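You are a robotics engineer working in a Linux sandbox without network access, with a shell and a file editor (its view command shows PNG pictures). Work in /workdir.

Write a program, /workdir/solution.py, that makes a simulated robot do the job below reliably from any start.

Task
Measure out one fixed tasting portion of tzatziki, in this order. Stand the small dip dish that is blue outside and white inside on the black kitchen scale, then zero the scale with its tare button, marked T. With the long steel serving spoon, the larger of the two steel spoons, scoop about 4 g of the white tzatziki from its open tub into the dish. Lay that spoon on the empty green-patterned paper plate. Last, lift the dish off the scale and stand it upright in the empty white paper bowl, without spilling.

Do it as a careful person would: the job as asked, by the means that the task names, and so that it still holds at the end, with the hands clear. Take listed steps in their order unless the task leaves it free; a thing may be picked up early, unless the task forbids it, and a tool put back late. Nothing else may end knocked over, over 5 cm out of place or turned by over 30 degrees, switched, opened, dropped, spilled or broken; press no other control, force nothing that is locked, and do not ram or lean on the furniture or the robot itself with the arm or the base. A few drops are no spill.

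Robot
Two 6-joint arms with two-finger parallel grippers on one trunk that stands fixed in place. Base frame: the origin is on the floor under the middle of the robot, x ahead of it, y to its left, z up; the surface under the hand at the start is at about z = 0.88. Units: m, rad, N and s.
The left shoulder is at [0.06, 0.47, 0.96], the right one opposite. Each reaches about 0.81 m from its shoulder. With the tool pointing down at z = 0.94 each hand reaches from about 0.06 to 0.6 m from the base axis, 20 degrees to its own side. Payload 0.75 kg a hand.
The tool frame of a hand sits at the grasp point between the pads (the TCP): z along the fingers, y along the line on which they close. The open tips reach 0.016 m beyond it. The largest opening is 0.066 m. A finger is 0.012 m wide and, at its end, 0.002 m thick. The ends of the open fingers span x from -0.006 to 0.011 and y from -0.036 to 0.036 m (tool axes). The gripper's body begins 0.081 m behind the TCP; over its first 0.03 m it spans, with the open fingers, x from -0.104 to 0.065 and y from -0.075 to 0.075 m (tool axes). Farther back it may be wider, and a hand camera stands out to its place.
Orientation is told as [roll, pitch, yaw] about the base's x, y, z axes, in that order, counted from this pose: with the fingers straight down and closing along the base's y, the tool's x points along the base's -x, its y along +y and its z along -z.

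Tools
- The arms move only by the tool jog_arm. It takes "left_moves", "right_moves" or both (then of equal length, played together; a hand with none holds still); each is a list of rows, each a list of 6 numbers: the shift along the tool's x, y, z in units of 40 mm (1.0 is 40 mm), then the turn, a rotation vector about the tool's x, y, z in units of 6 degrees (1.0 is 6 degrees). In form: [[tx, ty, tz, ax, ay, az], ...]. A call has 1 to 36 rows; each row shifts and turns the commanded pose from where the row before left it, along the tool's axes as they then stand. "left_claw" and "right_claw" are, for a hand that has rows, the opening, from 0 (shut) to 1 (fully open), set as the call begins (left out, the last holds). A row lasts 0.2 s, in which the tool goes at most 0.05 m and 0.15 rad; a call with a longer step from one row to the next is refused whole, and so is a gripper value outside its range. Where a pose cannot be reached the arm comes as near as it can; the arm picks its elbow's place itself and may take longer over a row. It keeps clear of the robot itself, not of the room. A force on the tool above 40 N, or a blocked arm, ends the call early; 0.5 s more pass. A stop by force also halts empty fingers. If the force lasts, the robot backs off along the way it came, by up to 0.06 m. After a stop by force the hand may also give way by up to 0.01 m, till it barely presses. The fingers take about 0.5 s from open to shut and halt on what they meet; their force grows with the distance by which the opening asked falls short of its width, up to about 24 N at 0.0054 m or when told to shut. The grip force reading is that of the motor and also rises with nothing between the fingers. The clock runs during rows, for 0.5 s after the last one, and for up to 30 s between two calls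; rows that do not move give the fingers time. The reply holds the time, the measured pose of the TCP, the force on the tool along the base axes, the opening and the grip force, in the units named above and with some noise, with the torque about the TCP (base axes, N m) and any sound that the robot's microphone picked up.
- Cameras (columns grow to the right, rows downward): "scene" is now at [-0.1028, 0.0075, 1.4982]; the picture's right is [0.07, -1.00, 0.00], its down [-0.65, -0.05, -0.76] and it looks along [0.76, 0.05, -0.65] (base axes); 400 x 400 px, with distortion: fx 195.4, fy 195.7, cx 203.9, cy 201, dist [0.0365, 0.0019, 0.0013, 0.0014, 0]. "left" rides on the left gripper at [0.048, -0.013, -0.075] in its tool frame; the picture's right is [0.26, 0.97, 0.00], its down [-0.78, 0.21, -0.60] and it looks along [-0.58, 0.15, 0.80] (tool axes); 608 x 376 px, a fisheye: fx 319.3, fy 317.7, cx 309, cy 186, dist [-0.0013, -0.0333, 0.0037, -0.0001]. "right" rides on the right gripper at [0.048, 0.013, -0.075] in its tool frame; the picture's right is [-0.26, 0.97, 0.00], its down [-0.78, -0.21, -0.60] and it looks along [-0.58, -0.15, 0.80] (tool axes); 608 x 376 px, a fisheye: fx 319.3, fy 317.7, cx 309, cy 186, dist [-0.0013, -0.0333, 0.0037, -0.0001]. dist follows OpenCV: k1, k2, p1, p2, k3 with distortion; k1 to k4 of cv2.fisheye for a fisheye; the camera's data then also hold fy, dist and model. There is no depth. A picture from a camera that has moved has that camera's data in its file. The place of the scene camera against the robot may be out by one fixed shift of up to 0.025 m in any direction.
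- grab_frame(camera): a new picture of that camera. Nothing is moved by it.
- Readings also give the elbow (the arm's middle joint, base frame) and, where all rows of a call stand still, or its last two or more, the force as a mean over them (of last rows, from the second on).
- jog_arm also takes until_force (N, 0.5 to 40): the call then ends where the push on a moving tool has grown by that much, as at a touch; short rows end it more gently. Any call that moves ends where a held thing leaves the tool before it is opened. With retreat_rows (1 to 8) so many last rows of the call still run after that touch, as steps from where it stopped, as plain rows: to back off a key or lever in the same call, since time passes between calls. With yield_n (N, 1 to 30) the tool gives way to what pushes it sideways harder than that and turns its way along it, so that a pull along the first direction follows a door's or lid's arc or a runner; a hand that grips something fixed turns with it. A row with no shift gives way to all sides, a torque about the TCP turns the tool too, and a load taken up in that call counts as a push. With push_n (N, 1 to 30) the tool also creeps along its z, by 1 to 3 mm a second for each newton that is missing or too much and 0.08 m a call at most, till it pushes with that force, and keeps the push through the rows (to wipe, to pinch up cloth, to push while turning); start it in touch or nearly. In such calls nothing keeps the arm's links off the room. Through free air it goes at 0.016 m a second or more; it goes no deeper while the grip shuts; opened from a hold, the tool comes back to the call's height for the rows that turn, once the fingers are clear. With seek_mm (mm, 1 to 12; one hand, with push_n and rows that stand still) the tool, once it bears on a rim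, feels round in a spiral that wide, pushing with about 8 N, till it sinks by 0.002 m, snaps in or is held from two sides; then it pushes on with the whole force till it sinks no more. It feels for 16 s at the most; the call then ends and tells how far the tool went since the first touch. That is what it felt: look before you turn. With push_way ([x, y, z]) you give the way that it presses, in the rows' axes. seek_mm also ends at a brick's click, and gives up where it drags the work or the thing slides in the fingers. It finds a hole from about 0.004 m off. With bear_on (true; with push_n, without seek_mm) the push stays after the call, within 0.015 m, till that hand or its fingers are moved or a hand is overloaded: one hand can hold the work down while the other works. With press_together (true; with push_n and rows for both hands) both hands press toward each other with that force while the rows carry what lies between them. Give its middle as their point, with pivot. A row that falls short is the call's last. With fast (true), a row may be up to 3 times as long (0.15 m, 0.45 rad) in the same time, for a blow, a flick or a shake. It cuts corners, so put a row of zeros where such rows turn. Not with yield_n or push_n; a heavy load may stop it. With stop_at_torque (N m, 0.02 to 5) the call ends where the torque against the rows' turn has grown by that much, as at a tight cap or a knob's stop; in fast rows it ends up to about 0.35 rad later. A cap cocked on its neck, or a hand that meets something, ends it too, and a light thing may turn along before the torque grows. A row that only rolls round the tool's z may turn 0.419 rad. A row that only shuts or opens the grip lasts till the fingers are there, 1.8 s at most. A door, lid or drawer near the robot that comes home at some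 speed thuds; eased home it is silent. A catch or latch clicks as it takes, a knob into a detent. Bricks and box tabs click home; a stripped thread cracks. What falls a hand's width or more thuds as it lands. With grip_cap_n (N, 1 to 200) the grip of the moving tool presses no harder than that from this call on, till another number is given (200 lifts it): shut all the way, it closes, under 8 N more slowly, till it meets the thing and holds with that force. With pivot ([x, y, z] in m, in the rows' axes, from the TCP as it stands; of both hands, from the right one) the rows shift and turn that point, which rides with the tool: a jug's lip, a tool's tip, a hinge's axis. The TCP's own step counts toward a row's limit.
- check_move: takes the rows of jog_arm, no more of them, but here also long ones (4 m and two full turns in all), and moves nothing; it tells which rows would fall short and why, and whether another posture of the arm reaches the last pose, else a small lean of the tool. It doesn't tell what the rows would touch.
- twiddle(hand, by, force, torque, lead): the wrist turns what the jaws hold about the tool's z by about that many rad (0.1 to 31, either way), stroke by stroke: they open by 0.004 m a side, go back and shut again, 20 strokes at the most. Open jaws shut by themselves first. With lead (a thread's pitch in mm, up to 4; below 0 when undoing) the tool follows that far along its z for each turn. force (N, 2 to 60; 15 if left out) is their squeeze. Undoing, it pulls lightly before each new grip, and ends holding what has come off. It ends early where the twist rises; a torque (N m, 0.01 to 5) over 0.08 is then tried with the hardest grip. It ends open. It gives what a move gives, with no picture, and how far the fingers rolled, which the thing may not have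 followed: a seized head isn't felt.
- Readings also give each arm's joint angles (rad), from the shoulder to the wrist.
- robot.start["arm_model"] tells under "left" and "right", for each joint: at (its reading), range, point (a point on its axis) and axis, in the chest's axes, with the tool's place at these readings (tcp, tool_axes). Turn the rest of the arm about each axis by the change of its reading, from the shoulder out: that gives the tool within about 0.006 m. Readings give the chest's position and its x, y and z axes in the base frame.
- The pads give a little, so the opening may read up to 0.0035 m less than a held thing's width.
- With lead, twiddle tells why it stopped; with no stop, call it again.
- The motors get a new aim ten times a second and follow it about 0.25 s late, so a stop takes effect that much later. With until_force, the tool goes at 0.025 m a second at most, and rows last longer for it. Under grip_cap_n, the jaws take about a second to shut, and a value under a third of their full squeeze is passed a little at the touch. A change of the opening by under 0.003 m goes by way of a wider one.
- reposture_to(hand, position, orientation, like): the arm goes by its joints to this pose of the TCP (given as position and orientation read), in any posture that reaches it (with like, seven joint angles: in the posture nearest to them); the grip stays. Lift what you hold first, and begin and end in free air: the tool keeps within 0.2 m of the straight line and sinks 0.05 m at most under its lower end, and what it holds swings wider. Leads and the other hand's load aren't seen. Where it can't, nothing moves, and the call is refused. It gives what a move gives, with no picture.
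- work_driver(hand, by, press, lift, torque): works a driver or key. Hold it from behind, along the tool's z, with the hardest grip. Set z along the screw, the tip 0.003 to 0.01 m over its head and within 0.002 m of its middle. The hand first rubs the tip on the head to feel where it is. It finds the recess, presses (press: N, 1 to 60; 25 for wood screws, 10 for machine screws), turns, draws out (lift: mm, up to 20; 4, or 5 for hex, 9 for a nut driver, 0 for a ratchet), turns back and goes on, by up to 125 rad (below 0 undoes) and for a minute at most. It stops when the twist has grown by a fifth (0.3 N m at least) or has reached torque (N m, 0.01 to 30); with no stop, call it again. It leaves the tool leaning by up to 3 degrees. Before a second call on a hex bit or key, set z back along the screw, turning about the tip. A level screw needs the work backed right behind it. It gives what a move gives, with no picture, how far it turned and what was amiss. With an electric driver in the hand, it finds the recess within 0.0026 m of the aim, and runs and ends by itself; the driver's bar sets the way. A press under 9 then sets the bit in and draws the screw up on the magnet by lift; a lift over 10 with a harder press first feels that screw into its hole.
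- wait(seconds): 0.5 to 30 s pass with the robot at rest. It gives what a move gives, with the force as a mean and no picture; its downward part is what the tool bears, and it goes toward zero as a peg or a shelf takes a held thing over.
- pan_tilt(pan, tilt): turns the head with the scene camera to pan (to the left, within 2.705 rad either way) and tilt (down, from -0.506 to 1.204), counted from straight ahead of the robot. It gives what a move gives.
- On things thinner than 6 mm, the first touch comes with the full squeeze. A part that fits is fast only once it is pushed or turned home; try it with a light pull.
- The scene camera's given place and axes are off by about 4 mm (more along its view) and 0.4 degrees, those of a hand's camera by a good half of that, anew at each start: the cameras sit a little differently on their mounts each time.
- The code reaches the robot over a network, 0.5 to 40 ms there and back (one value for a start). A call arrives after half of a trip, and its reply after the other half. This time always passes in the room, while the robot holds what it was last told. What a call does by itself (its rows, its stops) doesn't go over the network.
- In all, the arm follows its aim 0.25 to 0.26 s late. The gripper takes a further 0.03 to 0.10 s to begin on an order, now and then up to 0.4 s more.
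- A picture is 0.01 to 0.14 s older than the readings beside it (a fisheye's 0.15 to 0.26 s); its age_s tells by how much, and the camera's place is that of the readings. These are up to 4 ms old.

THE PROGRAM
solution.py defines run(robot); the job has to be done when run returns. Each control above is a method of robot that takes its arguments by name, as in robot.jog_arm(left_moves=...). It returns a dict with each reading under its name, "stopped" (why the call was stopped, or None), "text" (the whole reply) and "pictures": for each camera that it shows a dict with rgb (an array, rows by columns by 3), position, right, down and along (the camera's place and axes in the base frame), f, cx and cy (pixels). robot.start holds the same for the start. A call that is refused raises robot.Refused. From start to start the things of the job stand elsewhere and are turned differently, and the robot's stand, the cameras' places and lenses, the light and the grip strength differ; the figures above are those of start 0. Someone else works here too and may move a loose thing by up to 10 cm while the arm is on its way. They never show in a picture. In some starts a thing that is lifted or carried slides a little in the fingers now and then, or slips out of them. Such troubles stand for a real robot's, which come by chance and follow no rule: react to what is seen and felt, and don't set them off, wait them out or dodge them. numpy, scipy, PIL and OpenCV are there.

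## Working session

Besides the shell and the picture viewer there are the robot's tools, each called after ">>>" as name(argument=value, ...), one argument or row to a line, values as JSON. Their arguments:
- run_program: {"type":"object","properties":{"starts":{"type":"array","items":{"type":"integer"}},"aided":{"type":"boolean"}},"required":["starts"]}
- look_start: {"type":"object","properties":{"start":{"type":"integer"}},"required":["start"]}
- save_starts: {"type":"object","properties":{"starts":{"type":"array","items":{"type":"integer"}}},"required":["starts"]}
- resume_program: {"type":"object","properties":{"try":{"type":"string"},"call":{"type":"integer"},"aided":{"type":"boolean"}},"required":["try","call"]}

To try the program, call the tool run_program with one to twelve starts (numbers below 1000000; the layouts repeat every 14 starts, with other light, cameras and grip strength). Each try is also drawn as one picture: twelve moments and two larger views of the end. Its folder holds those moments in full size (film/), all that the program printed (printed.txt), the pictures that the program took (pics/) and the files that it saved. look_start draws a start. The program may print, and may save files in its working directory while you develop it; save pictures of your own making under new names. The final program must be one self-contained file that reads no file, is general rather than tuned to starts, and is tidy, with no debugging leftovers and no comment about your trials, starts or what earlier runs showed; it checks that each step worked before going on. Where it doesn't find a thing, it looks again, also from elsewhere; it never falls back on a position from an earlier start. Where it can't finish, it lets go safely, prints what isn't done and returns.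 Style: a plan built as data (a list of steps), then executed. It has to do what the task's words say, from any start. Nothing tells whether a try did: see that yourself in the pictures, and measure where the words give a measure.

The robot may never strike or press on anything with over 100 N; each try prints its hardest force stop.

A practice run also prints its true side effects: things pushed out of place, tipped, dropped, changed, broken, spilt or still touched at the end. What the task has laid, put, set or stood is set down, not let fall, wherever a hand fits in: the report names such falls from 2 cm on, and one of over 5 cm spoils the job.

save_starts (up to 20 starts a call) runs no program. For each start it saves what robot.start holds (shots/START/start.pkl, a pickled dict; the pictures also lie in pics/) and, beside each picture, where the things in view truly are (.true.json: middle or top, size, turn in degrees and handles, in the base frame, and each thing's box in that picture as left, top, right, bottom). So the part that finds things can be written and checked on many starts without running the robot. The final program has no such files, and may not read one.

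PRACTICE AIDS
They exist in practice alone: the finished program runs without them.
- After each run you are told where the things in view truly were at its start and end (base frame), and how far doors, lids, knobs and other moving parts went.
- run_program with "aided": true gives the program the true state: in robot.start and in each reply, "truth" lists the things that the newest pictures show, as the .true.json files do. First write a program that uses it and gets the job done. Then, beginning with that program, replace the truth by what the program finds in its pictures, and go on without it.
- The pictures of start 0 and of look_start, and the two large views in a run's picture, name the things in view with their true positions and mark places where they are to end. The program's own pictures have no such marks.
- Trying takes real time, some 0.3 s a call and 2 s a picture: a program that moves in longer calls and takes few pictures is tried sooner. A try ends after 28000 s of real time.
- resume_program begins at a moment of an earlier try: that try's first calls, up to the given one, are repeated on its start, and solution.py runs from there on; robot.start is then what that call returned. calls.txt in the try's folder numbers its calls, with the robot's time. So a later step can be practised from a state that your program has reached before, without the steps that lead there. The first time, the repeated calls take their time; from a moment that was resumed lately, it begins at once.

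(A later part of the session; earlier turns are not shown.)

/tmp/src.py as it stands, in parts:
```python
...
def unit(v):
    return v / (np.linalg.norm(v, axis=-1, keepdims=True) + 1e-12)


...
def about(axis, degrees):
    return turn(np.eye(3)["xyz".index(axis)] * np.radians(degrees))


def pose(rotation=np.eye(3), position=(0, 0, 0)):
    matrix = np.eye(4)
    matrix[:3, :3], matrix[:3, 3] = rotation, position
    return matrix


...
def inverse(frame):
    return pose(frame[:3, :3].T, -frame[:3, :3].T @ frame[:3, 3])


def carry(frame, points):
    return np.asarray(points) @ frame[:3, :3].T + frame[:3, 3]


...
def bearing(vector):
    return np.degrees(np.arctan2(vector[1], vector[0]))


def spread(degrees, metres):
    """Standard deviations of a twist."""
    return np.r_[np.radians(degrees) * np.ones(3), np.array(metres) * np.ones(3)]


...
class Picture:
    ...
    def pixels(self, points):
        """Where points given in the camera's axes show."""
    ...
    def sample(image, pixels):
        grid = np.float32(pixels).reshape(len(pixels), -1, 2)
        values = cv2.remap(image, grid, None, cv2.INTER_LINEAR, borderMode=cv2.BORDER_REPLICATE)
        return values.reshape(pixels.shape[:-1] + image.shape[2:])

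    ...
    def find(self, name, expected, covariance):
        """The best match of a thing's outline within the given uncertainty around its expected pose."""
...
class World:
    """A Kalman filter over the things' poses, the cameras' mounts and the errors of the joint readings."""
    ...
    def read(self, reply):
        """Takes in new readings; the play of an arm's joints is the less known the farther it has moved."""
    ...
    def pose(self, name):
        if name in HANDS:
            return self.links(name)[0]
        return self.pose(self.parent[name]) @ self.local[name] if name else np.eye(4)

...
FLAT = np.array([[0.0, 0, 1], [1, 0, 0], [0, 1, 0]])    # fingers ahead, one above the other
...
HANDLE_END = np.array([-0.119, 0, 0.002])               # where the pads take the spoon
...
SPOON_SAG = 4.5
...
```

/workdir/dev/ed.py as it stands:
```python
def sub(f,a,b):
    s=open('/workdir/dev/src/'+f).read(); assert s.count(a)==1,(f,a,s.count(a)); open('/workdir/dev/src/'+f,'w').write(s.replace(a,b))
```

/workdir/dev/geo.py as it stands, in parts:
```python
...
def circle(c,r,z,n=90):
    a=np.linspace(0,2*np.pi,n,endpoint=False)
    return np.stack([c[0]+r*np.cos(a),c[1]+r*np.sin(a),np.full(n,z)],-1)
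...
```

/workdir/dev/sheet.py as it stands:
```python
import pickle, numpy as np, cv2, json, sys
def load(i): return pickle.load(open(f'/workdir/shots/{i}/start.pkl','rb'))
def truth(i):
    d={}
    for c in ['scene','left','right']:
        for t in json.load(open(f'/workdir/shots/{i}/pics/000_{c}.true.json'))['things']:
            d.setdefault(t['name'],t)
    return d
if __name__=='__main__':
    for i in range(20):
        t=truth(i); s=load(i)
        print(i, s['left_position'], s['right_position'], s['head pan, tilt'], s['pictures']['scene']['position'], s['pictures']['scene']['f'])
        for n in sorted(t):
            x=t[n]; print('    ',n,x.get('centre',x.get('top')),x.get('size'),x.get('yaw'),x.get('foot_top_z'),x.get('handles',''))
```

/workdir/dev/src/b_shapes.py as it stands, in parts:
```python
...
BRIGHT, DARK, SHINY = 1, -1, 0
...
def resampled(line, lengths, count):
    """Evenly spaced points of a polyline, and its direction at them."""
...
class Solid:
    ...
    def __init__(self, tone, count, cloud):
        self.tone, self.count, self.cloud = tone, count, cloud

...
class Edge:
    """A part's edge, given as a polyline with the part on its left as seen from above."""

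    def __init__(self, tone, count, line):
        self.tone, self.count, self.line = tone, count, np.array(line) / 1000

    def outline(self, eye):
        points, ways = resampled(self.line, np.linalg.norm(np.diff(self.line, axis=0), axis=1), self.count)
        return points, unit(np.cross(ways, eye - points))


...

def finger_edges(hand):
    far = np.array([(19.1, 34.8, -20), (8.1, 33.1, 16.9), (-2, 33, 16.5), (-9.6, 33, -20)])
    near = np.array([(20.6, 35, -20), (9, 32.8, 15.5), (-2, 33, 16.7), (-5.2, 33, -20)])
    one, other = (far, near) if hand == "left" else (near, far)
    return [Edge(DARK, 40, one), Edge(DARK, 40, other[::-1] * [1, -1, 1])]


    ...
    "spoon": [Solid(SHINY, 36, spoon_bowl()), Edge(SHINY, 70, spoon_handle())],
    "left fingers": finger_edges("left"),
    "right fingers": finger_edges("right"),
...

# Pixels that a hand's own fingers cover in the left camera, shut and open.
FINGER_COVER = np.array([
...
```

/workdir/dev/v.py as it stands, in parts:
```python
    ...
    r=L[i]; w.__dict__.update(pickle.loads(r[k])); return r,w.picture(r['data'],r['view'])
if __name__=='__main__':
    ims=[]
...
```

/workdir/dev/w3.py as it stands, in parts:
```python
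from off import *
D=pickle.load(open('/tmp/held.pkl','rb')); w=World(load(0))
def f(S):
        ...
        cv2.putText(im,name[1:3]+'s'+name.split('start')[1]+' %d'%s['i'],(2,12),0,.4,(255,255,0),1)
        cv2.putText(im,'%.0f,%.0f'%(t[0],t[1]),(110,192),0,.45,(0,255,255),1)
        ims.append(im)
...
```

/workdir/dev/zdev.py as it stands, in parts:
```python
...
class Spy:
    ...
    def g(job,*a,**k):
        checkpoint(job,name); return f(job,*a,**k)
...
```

View /workdir/view/a.png

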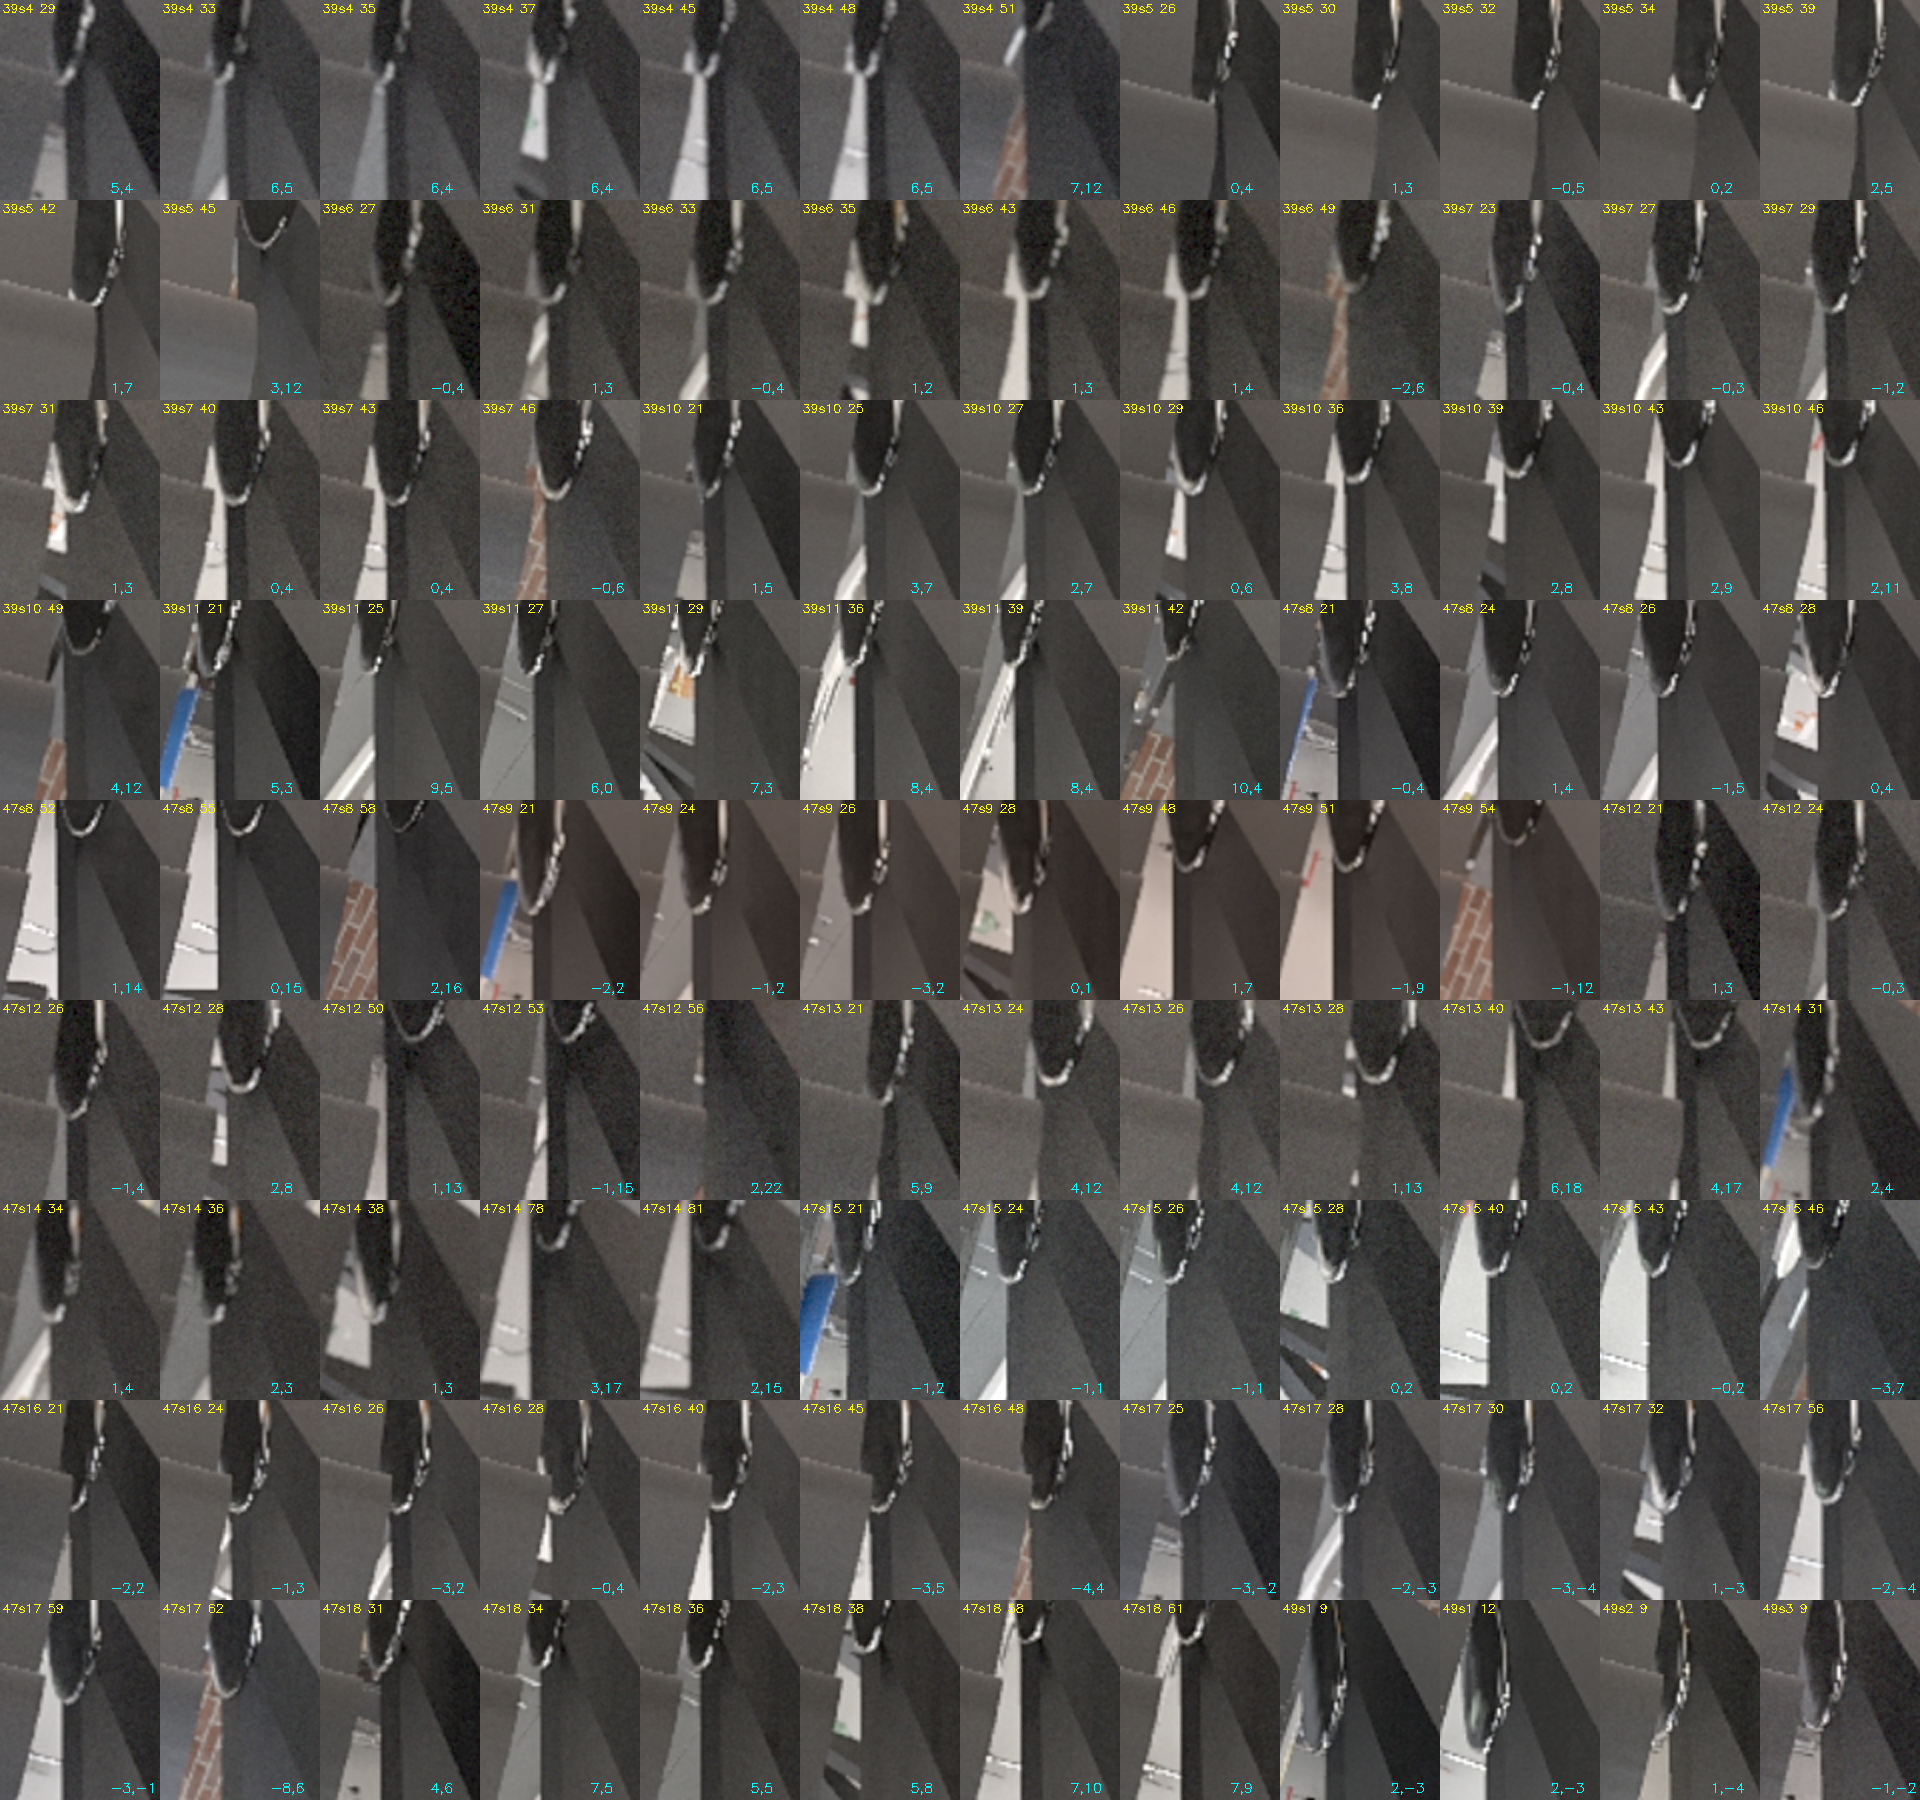

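```bash
cd /workdir/dev; python3 - <<'E'
from ed import sub
sub('b_shapes.py','''    def __init__(self, tone, count, line):
        self.tone, self.count, self.line = tone, count, np.array(line) / 1000

    def outline(self, eye):
        points, ways = resampled(self.line, np.linalg.norm(np.diff(self.line, axis=0), axis=1), self.count)
        return points, unit(np.cross(ways, eye - points))
''','''    def __init__(self, tone, count, line, margin=0.0):
        self.tone, self.count, self.line, self.margin = tone, count, np.array(line) / 1000, margin / 1000

    def outline(self, eye):
        points, ways = resampled(self.line, np.linalg.norm(np.diff(self.line, axis=0), axis=1), self.count)
        normals = unit(np.cross(ways, eye - points))
        return points + self.margin * normals, normals
''')
sub('b_shapes.py','''def finger_edges(hand):''','''def handle_gleam():
    """Both sides of the bright line round the handle's end, from the place where the pads take it."""
    side = [(14, 8, -0.6), (-6, 8.1, -0.6), (-10, 7.4, -0.6), (-12.3, 6.4, -0.6)]
    end = [(-12.3, 6.4, -0.6), (-14.2, 4.4, -0.6), (-15.3, 2, -0.6), (-15.3, -2, -0.6), (-14.2, -4.4, -0.6)]
    return [Edge(tone, 15, line, 0.4 * tone) for line in (side, end) for tone in (BRIGHT, DARK)]


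def finger_edges(hand):''')
sub('b_shapes.py','''    "left fingers":''','''    "handle": handle_gleam(),
    "left fingers":''')
E
cat > w4.py <<'E'
from off import *
D=pickle.load(open('/tmp/held.pkl','rb')); w=World(load(0))
def f(S):
    S=pose(FLAT)@S; h=carry(S,HANDLE_END)*1000
    return np.r_[h,bearing(S[:3,0]),-np.degrees(np.arcsin(S[2,0]))]
ims=[]
for name,ch,seq in D:
    out=[]
    for s in seq:
        st=pickle.loads(s['state']); cam=st['local']['left camera']
        S=pose(FLAT.T@about('y',SPOON_SAG),[.003+.004,0,0])
        C=np.diag(spread([1,3,4],[.007,.001,.002])**2); R=np.kron(np.eye(2),cam[:3,:3].T)
        pic=Picture(s['data']); g=pic.find('handle',inverse(cam)@S,R@C@R.T)
        t=f(s['true']); e=f(cam@g.frame@pose(position=-HANDLE_END))
        out.append('%.0f/%.0f(%.2f)'%(t[1],e[1],g.support))
        gm=(255*(s['data']['rgb']/255.)**.6).astype(np.uint8)
        im=cv2.resize(gm[150:250,280:360],None,fx=2,fy=2,interpolation=cv2.INTER_CUBIC)
        for u in pic.pixels(carry(g.frame,outline('handle',g.frame)[0])): 
            x,y=np.int32((u-[280,150]+.5)*2)
            if 0<=x<160 and 0<=y<200: im[y,x]=(0,255,0)
        cv2.putText(im,name[1:3]+'s'+name.split('start')[1]+' %.2f'%g.support,(2,12),0,.4,(255,255,0),1)
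        cv2.putText(im,'%.0f,%.0f'%(t[0],t[1]),(110,192),0,.45,(0,255,255),1)
        cv2.putText(im,'%.0f,%.1f,%.1f'%tuple(e[:3]),(2,192),0,.45,(0,255,0),1)
        ims.append(im)
    print(name,*out)
ims=ims[:108:3]+ims[108::3][:12]
while len(ims)%12: ims.append(ims[0]*0)
cv2.imwrite('/workdir/view/a.png',np.vstack([np.hstack(ims[i:i+12]) for i in range(0,len(ims),12)])[...,::-1])
E
python3 w4.py
```

```text
039_start4 4/5(0.77) 5/5(0.85) 4/6(0.77) 4/5(0.60) 5/6(0.87) 5/6(0.80) 12/12(0.72)
039_start5 4/5(0.65) 3/4(0.85) 5/4(0.75) 2/5(0.68) 5/4(0.87) 7/4(0.85) 12/12(0.75)
039_start6 4/6(0.77) 3/4(0.83) 4/5(0.75) 2/4(0.62) 3/5(0.80) 4/5(0.75) 6/4(0.68)
039_start7 4/4(0.80) 3/4(0.88) 2/4(0.75) 3/4(0.70) 4/4(0.73) 4/4(0.77) 6/4(0.70)
039_start10 5/7(0.78) 7/5(0.87) 7/6(0.62) 6/6(0.68) 8/6(0.77) 8/10(0.62) 9/8(0.63) 11/10(0.68) 12/14(0.60)
039_start11 3/8(0.77) 5/6(0.90) 0/7(0.88) 3/7(0.67) 4/6(0.82) 4/7(0.85) 4/7(0.75)
047_start8 4/5(0.68) 4/4(0.82) 5/4(0.77) 4/5(0.85) 14/12(0.65) 15/12(0.58) 16/-7(0.77)
047_start9 2/3(0.93) 2/3(0.85) 2/3(0.77) 1/3(0.77) 7/7(0.63) 9/8(0.67) 12/-3(0.67)
047_start12 3/4(0.73) 3/3(0.90) 4/3(0.80) 8/9(0.65) 13/27(0.40) 15/29(0.33) 22/29(0.55)
047_start13 9/5(0.85) 12/8(0.82) 12/8(0.60) 13/9(0.63) 18/35(0.43) 17/14(0.60)
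047_start14 4/3(0.80) 4/2(0.85) 3/2(0.73) 3/2(0.70) 17/12(0.80) 15/14(0.75)
047_start15 2/4(0.77) 1/4(0.87) 1/4(0.83) 2/4(0.75) 2/4(0.77) 2/4(0.77) 7/4(0.75)
047_start16 2/4(0.80) 3/3(0.90) 2/3(0.82) 4/3(0.72) 3/3(0.88) 5/3(0.80) 4/2(0.80)
047_start17 -2/2(0.87) -3/2(0.83) -4/2(0.72) -3/2(0.85) -4/3(0.85) -1/4(0.82) 6/3(0.68)
047_start18 6/10(0.80) 5/7(0.83) 5/7(0.73) 8/12(0.68) 10/10(0.75) 9/13(0.83)
049_start1 -3/-2(0.87) -3/-3(0.82)
049_start2 -4/-2(0.83)
049_start3 -2/-0(0.90) -3/-1(0.88)
049_start5 5/1(0.82) 3/31(0.38)
049_start6 -2/28(0.42) -0/3(0.45)
049_start7 -5/-7(0.87) -7/-4(0.68)
049_start12 3/4(0.82) 3/3(0.85)
049_start14 6/5(0.85) 6/5(0.82)
050_start1 -3/-4(0.72) -6/-4(0.77)
050_start2 -5/-1(0.83) -3/-2(0.75)
050_start3 -3/0(0.83) -2/-0(0.73)
050_start5 4/31(0.53) 4/34(0.48)
050_start6 -2/33(0.45) -1/1(0.45)
050_start7 -6/-5(0.75) -6/-6(0.55)
050_start12 2/3(0.87) 3/3(0.88)
050_start14 6/4(0.82) 6/4(0.87)
051_start1 3/1(0.82) 3/0(0.83)
051_start2 3/4(0.70) 4/3(0.85)
051_start3 0/0(0.82) -0/-0(0.78)
051_start5 2/2(0.67) 3/2(0.87)
051_start12 2/3(0.80) 2/5(0.72)
051_start13 9/4(0.80) 7/3(0.85)
051_start14 4/3(0.77) 6/3(0.88)
051_start15 3/4(0.92) 3/3(0.82)
051_start18 6/6(0.82) 6/4(0.85)
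052_start1 0/2(0.85) -0/1(0.92)
052_start2 -0/35(0.53) 0/34(0.48)
052_start12 1/1(0.78) -0/0(0.87)
052_start14 2/-1(0.85) 2/-2(0.77)
```

View /workdir/view/a.png

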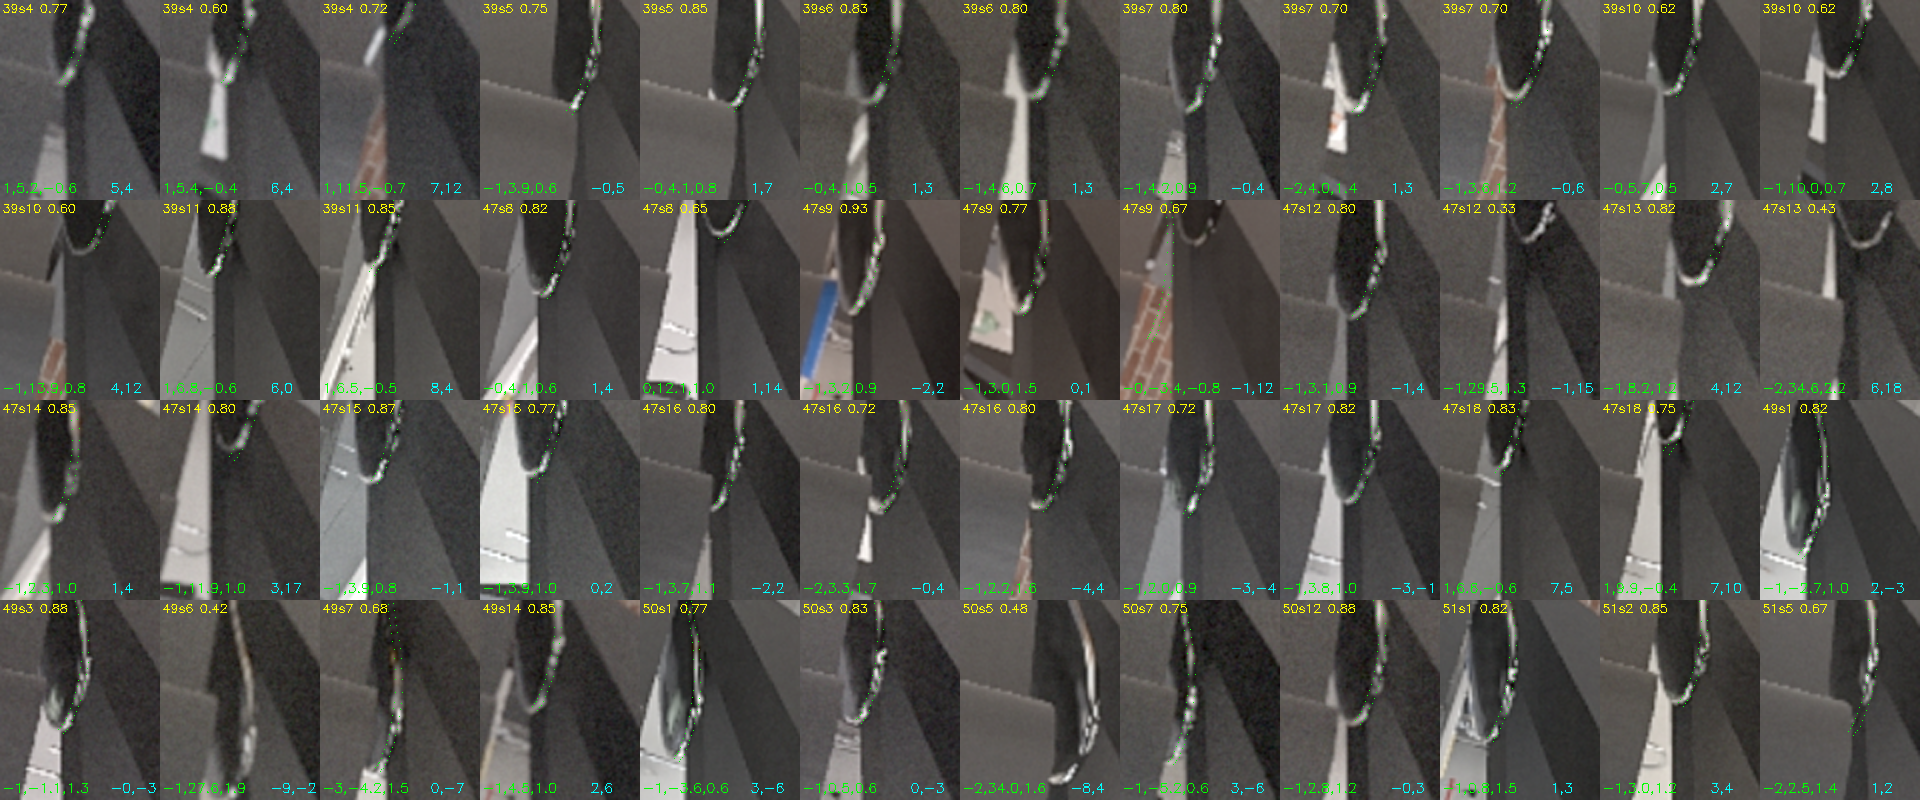

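```bash
cd /workdir/dev; cat > w5.py <<'E'
from off import *
D=pickle.load(open('/tmp/held.pkl','rb')); w=World(load(0))
def f(S):
    S=pose(FLAT)@S; h=carry(S,HANDLE_END)*1000
    return np.r_[h,bearing(S[:3,0]),-np.degrees(np.arcsin(S[2,0]))]
P=dict(side=4,x0=2,lo=-.2,hi=.6,far=-4.4,w=1.5)
P.update(eval(sys.argv[1]) if len(sys.argv)>1 else {})
J=np.array([(P['x0'],8,0),(-6,8.1,0),(-10,7.4,0),(-12.3,6.4,0),(-14.2,4.4,0),(-15.3,2,0),(-15.3,-2,0),(-14.2,P['far'],0)])/1000
J=resampled(J,np.linalg.norm(np.diff(J,axis=0)*[1,P['w'],1],axis=1),30)[0]
def scan(pic,cam):
    level=np.log(pic.white+15)
    sh=np.array(list(itertools.product(np.arange(-.012,.026,.0004),np.arange(-.002,.0025,.00015))))
    pts=(J@(FLAT.T@about('y',SPOON_SAG)).T)[None]+np.c_[sh[:,0]+.003,sh[:,1],0*sh[:,0]][:,None]
    px=pic.pixels(carry(inverse(cam),pts)); n=unit(np.gradient(px,axis=1))[...,::-1]*[1,-1]*P['side']
    sc=np.clip(pic.sample(level,px)-np.maximum(pic.sample(level,px+n),pic.sample(level,px-n)),P['lo'],P['hi']).mean(1)
    b=np.argmax(sc); other=sc[np.abs(sh[:,0]-sh[b,0])>.003].max()
    return sh[b]*1000,sc[b],other,px[b]
ims=[]
for name,ch,seq in D:
    if name in('049_start5','049_start6','050_start5','050_start6','052_start2'): continue
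    out=[]
    for s in seq:
        st=pickle.loads(s['state']); cam=st['local']['left camera']
        pic=Picture(s['data']); e,sc,ot,px=scan(pic,cam); t=f(s['true'])
        out.append('%.0f/%.1f,%.1f(%.0f %.0f)'%(t[1],e[0],e[1],sc*100,ot*100))
    print(name[1:3]+'s'+name.split('start')[1],*out)
E
python3 w5.py
```

```text
39s4 4/3.2,-1.1(46 15) 5/3.2,-1.3(42 11) 4/3.2,-1.3(40 11) 4/3.2,-1.0(34 15) 5/4.0,-1.1(41 9) 5/4.0,-1.1(33 16) 12/10.4,-1.7(27 11)
39s5 4/1.6,-0.2(47 12) 3/1.2,0.4(44 7) 5/1.2,0.5(50 9) 2/1.2,0.7(45 11) 5/1.6,0.7(48 15) 7/1.6,0.7(43 12) 12/12.4,-0.1(23 19)
39s6 4/2.0,0.1(48 18) 3/1.6,0.2(40 16) 4/1.6,0.4(45 13) 2/1.6,0.7(40 14) 3/2.4,0.7(37 11) 4/2.4,0.5(38 7) 6/2.0,0.7(24 18)
39s7 4/0.8,0.7(54 14) 3/0.4,1.0(47 10) 2/-0.0,1.4(48 10) 3/0.4,1.3(40 8) 4/1.2,1.3(35 13) 4/1.6,1.4(41 11) 6/2.4,1.1(26 23)
39s10 5/2.8,-0.1(44 22) 7/2.8,0.1(45 13) 7/2.8,0.1(42 14) 6/2.8,0.4(35 19) 8/4.8,0.4(30 24) 8/5.6,0.4(22 21) 9/-12.0,-0.4(27 17) 11/7.2,0.4(28 23) 12/-11.6,-0.5(26 22)
39s11 3/4.4,-1.3(43 21) 5/4.0,-1.4(42 10) 0/4.0,-1.3(43 12) 3/4.0,-1.1(46 22) 4/4.4,-1.1(36 36) 4/5.2,-1.3(41 33) 4/5.6,-1.6(30 18)
47s8 4/2.0,0.2(46 17) 4/2.0,0.4(39 11) 5/1.6,0.5(43 9) 4/1.6,0.5(49 14) 14/10.8,0.7(17 12) 15/10.8,0.7(20 13) 16/13.2,0.5(27 14)
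47s9 2/-0.4,0.5(59 18) 2/-0.4,1.1(48 18) 2/-0.8,1.3(50 20) 1/-0.8,1.4(47 21) 7/6.4,1.0(23 17) 9/6.4,1.0(32 17) 12/12.0,0.8(19 17)
47s12 3/0.8,0.7(49 17) 3/0.4,0.8(44 19) 4/0.4,1.0(48 20) 8/4.8,1.1(30 15) 13/12.8,0.7(28 12) 15/12.0,-0.4(28 14) 22/-8.8,-1.7(9 7)
47s13 9/2.0,0.1(53 11) 12/5.6,1.3(36 16) 12/5.6,1.4(30 14) 13/6.0,1.7(19 15) 18/-7.6,-1.6(24 19) 17/11.2,1.1(31 24)
47s14 4/-0.8,0.7(55 21) 4/-0.8,1.0(48 18) 3/-1.2,1.1(46 22) 3/-0.8,1.1(41 24) 17/10.8,0.8(24 13) 15/10.4,0.8(29 12)
47s15 2/1.2,0.2(50 15) 1/1.2,0.5(46 15) 1/1.2,0.8(47 18) 2/1.6,0.8(47 20) 2/1.6,0.8(36 19) 2/2.0,0.8(39 20) 7/1.2,1.6(18 17)
47s16 2/-0.0,0.8(54 15) 3/-0.8,1.9(53 9) 2/-0.8,1.9(53 10) 4/-0.8,1.7(41 14) 3/-0.8,2.0(48 7) 5/-0.8,2.0(48 7) 4/-0.4,1.7(45 15)
47s17 -2/-0.4,0.7(54 27) -3/-0.8,0.7(46 24) -4/-0.8,0.8(50 22) -3/-0.4,0.8(54 23) -4/0.4,1.0(42 21) -1/0.8,0.8(47 20) 6/1.6,0.5(31 22)
47s18 6/5.2,-1.1(43 30) 5/4.8,-1.4(35 14) 5/5.6,-1.3(32 17) 8/10.8,-1.3(25 20) 10/8.4,-1.0(34 18) 9/9.6,-1.1(31 10)
49s1 -3/-6.0,0.5(50 18) -3/-6.0,1.0(47 19)
49s2 -4/-6.0,0.5(56 17)
49s3 -2/-3.2,0.7(56 26) -3/-4.0,1.3(49 23)
49s7 -5/-11.2,1.0(48 16) -7/-11.6,1.7(31 18)
49s12 3/0.8,0.8(55 17) 3/0.4,1.3(40 20)
49s14 6/1.2,0.8(54 19) 6/2.8,-0.2(40 15)
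50s1 -3/-7.6,0.4(46 21) -6/-6.8,0.4(40 25)
50s2 -5/-4.4,0.1(57 16) -3/-4.4,0.8(43 19)
50s3 -3/-2.8,0.4(48 21) -2/-3.2,0.7(37 13)
50s7 -6/-9.6,0.4(47 13) -6/-9.6,1.1(35 19)
50s12 2/-0.0,0.8(53 15) 3/-0.8,1.4(49 10)
50s14 6/0.8,0.7(54 14) 6/0.8,1.0(45 18)
51s1 3/-2.8,1.3(51 25) 3/-2.8,2.5(17 11)
51s2 3/0.8,0.8(54 17) 4/-0.0,1.3(45 14)
51s3 0/-3.2,1.6(42 18) -0/-3.6,1.9(36 16)
51s5 2/-1.2,1.0(40 17) 3/-2.0,2.2(48 9)
51s12 2/-0.4,1.0(49 16) 2/-0.4,1.7(43 9)
51s13 9/0.8,0.7(56 14) 7/-0.4,2.0(43 6)
51s14 4/-0.4,1.4(48 23) 6/-0.8,1.9(46 11)
51s15 3/1.2,0.4(59 16) 3/-0.0,1.4(43 21)
51s18 6/1.6,0.4(55 14) 6/1.2,1.3(44 17)
52s1 0/-1.2,0.2(54 24) -0/-2.0,0.5(44 20)
52s12 1/-2.8,0.4(47 18) -0/-2.8,0.8(42 25)
52s14 2/-4.8,0.4(56 22) 2/-4.8,1.1(31 18)
```

```bash
cd /workdir/dev; cat > w5.py <<'E'
from off import *
D=pickle.load(open('/tmp/held.pkl','rb')); w=World(load(0))
def f(S):
    S=pose(FLAT)@S; h=carry(S,HANDLE_END)*1000
    return np.r_[h,bearing(S[:3,0]),-np.degrees(np.arcsin(S[2,0]))]
P=dict(side=4,x0=2,lo=-.2,hi=.6,far=-4.4,w=1.5,rolls=[-3,0,3,6,9,12,16],pit=[4.5],yaw=-.5,v=0,add=15)
def scan(pic,cam):
    J=np.array([(P['x0'],8,0),(-6,8.1,0),(-10,7.4,0),(-12.3,6.4,0),(-14.2,4.4,0),(-15.3,2,0),(-15.3,-2,0),(-14.2,P['far'],0)])/1000
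    J=resampled(J,np.linalg.norm(np.diff(J,axis=0)*[1,P['w'],1],axis=1),24)[0]
    level=np.log(pic.white+P['add'])
    sh=np.array(list(itertools.product(np.arange(-.012,.026,.0005),P['rolls'],P['pit'])))
    pts=np.array([J@(FLAT.T@about('z',P['yaw']*y*1000)@about('y',p)@about('x',r)).T+[y+.003,0,0] for y,r,p in sh])
    zs=np.arange(-.002,.0025,.0002); pts=(pts[:,None]+np.outer(zs,[0,1,0])[:,None]).reshape(-1,len(J),3); sh=np.c_[np.repeat(sh,len(zs),0),np.tile(zs,len(sh))]
    px=pic.pixels(carry(inverse(cam),pts)); n=unit(np.gradient(px,axis=1))[...,::-1]*[1,-1]*P['side']
    S=lambda p: np.vstack([pic.sample(level,q) for q in np.array_split(p,1+len(p)//30000)])
    sc=np.clip(S(px)-np.maximum(S(px+n),S(px-n)),P['lo'],P['hi']).mean(1)
    b=np.argmax(sc); other=sc[np.abs(sh[:,0]-sh[b,0])>.003].max()
    return sh[b]*[1000,1,1,1000],sc[b],other,px[b]
items=[]
for name,ch,seq in D:
    if name in('049_start5','049_start6','050_start5','050_start6','052_start2'): continue
    for k,s in enumerate(seq):
        t=f(s['true'])
        if t[1]>6.5 or k==1: items.append((name[1:3]+'s'+name.split('start')[1],Picture(s['data']),pickle.loads(s['state'])['local']['left camera'],t))
if __name__=='__main__':
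  P0=dict(P)
  for var in eval(sys.argv[1]):
    P.update(P0); P.update(var); R=[]
    for name,pic,cam,t in items:
        e,sc,ot,px=scan(pic,cam); R.append((t[1],e[0],sc,ot))
        if P['v'] and t[1]>6.5: print(name,'%.0f yaw%.0f/%.1f r%.0f p%.0f z%.1f(%.0f %.0f)'%(t[1],t[3],*e,sc*100,ot*100),end=' | ')
    R=np.array(R); bad=np.abs(R[:,0]-2.5-R[:,1])>6.5; m=(R[:,2]-R[:,3])/R[:,2]; big=R[:,0]>6.5
    print(var,'bad',bad.sum(),'of',len(R),'margin big %.2f low %.2f small %.2f'%(m[big&~bad].mean(),np.sort(m[~bad])[:6].mean(),m[~big].mean()),'score big %.2f'%R[big,2].mean())
E
python3 w5.py "[dict(v=1),dict(yaw=0),dict(side=5),dict(side=3),dict(x0=-5),dict(w=3),dict(add=50),dict(hi=.3),dict(lo=-.5),dict(pit=[2,4.5,7])]"
```

```text
39s4 12 yaw-0/9.0 r3 p4 z-1.6(25 15) | 39s5 7 yaw-1/1.5 r3 p4 z0.6(44 32) | 39s5 12 yaw-3/9.0 r9 p4 z-0.2(23 21) | 39s10 7 yaw-2/2.5 r0 p4 z0.2(47 34) | 39s10 7 yaw-2/2.5 r3 p4 z0.0(43 34) | 39s10 8 yaw-2/3.0 r9 p4 z0.0(36 27) | 39s10 8 yaw-3/5.0 r3 p4 z0.2(25 20) | 39s10 9 yaw-4/-10.5 r-3 p4 z-0.2(30 22) | 39s10 11 yaw-4/6.0 r6 p4 z0.2(32 26) | 39s10 12 yaw-6/-9.5 r-3 p4 z-0.6(26 20) | 47s8 14 yaw-2/9.0 r6 p4 z0.6(27 14) | 47s8 15 yaw-2/9.0 r6 p4 z0.6(26 15) | 47s8 16 yaw-1/23.0 r12 p4 z0.6(26 22) | 47s9 7 yaw-2/4.5 r6 p4 z0.6(31 23) | 47s9 9 yaw-2/5.5 r3 p4 z0.8(36 26) | 47s9 12 yaw-3/25.0 r12 p4 z0.6(25 20) | 47s12 8 yaw-4/3.0 r9 p4 z0.8(32 26) | 47s12 13 yaw-9/10.0 r9 p4 z0.4(34 22) | 47s12 15 yaw-8/12.0 r-3 p4 z-0.4(29 17) | 47s12 22 yaw-13/25.5 r6 p4 z2.4(16 10) | 47s13 9 yaw-1/1.5 r3 p4 z0.0(53 28) | 47s13 12 yaw-5/5.0 r3 p4 z1.2(40 23) | 47s13 12 yaw-5/4.0 r9 p4 z1.0(36 15) | 47s13 13 yaw-7/5.0 r6 p4 z1.4(24 16) | 47s13 18 yaw-10/9.5 r9 p4 z1.0(27 24) | 47s13 17 yaw-9/10.0 r6 p4 z1.0(39 23) | 47s14 17 yaw-1/8.0 r9 p4 z0.4(30 18) | 47s14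 15 yaw-1/9.0 r6 p4 z0.6(31 18) | 47s15 7 yaw-2/2.0 r6 p4 z0.4(31 18) | 47s18 8 yaw-1/4.5 r12 p4 z-1.6(24 22) | 47s18 10 yaw-3/7.5 r3 p4 z-1.2(42 21) | 47s18 9 yaw-2/7.5 r6 p4 z-1.4(33 26) | 51s13 9 yaw-0/0.5 r0 p4 z0.8(55 38) | 51s13 7 yaw0/0.0 r0 p4 z2.0(43 37) | {'v': 1} bad 6 of 69 margin big 0.32 low 0.08 small 0.27 score big 0.33
{'yaw': 0} bad 9 of 69 margin big 0.25 low 0.09 small 0.24 score big 0.33
{'side': 5} bad 9 of 69 margin big 0.25 low 0.06 small 0.20 score big 0.34
{'side': 3} bad 7 of 69 margin big 0.39 low 0.09 small 0.36 score big 0.28
{'x0': -5} bad 4 of 69 margin big 0.31 low 0.10 small 0.27 score big 0.40
{'w': 3} bad 5 of 69 margin big 0.32 low 0.06 small 0.27 score big 0.35
{'add': 50} bad 8 of 69 margin big 0.33 low 0.08 small 0.26 score big 0.28
{'hi': 0.3} bad 8 of 69 margin big 0.32 low 0.12 small 0.29 score big 0.18
{'lo': -0.5} bad 9 of 69 margin big 0.35 low 0.11 small 0.29 score big 0.31
{'pit': [2, 4.5, 7]} bad 8 of 69 margin big 0.21 low 0.04 small 0.20 score big 0.36
```

```bash
cd /workdir/dev; cat > w6.py <<'E'
from w5 import *
ims=[]
for name,pic,cam,t in items:
    e,sc,ot,px=scan(pic,cam)
    if abs(t[1]-2.5-e[0])>5 or sc-ot<.035:
        gm=(255*(pic.data['rgb']/255.)**.6).astype(np.uint8)
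        im=cv2.resize(gm[90:260,280:360],None,fx=2.5,fy=2.5,interpolation=cv2.INTER_CUBIC)
        for u in px: cv2.circle(im,np.int32((u-[280,90]+.5)*2.5).tolist(),1,(0,255,0),-1)
        cv2.putText(im,name+' %.0f/%.0f %.2f'%(t[1],e[0],sc),(2,12),0,.45,(255,255,0),1); ims.append(im)
print(len(ims)); ims=ims[:9]
cv2.imwrite('/workdir/view/a.png',np.hstack(ims)[...,::-1])
E
python3 w6.py
```

```text
17
```

View /workdir/view/a.png

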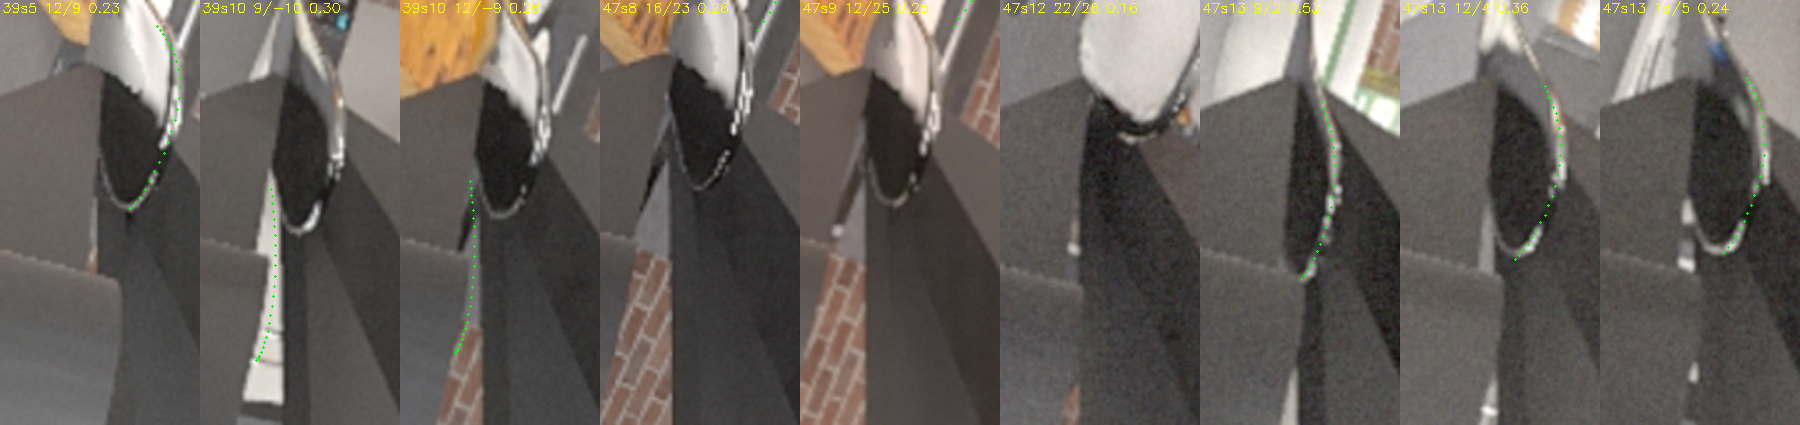

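```bash
cd /workdir/dev; python3 - <<'E'
s=open('w5.py').read()
a=s.index("    J=np.array([(P['x0']"); b=s.index("    level=")
s=s[:a]+'''    an=np.radians(np.linspace(P['a0'],P['a1'],16)); J=np.c_[-15.3+P['rx']*(1-np.cos(an)),8*np.sin(an),0*an]/1000
'''+s[b:]
s=s.replace("P=dict(","P=dict(a0=60,a1=-70,rx=8,deep=0,")
s=s.replace("sc=np.clip(S(px)-np.maximum(S(px+n),S(px-n)),","sc=np.clip(S(px)-np.maximum(np.maximum(S(px+n),S(px-n)),S(px+[0,-P['deep']]) if P['deep'] else 0),")
open('w5.py','w').write(s)
E
python3 w5.py "[dict(),dict(a1=-90),dict(a1=-50),dict(a0=90),dict(a0=30),dict(side=3),dict(rx=6),dict(rx=10),dict(hi=.3),dict(deep=8),dict(rolls=[4]),dict(rolls=[0,5,10]),dict(lo=0)]"
```

```text
{} bad 0 of 69 margin big 0.47 low 0.15 small 0.43 score big 0.43
{'a1': -90} bad 1 of 69 margin big 0.44 low 0.10 small 0.39 score big 0.38
{'a1': -50} bad 1 of 69 margin big 0.37 low 0.10 small 0.43 score big 0.43
{'a0': 90} bad 0 of 69 margin big 0.32 low 0.09 small 0.34 score big 0.39
{'a0': 30} bad 3 of 69 margin big 0.47 low 0.07 small 0.37 score big 0.45
{'side': 3} bad 1 of 69 margin big 0.48 low 0.13 small 0.46 score big 0.38
{'rx': 6} bad 1 of 69 margin big 0.42 low 0.08 small 0.42 score big 0.43
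{'rx': 10} bad 0 of 69 margin big 0.47 low 0.08 small 0.43 score big 0.42
{'hi': 0.3} bad 1 of 69 margin big 0.49 low 0.05 small 0.41 score big 0.23
{'deep': 8} bad 2 of 69 margin big 0.53 low 0.11 small 0.43 score big 0.30
{'rolls': [4]} bad 1 of 69 margin big 0.60 low 0.32 small 0.60 score big 0.38
{'rolls': [0, 5, 10]} bad 1 of 69 margin big 0.50 low 0.12 small 0.47 score big 0.42
{'lo': 0} bad 0 of 69 margin big 0.40 low 0.12 small 0.36 score big 0.45
```

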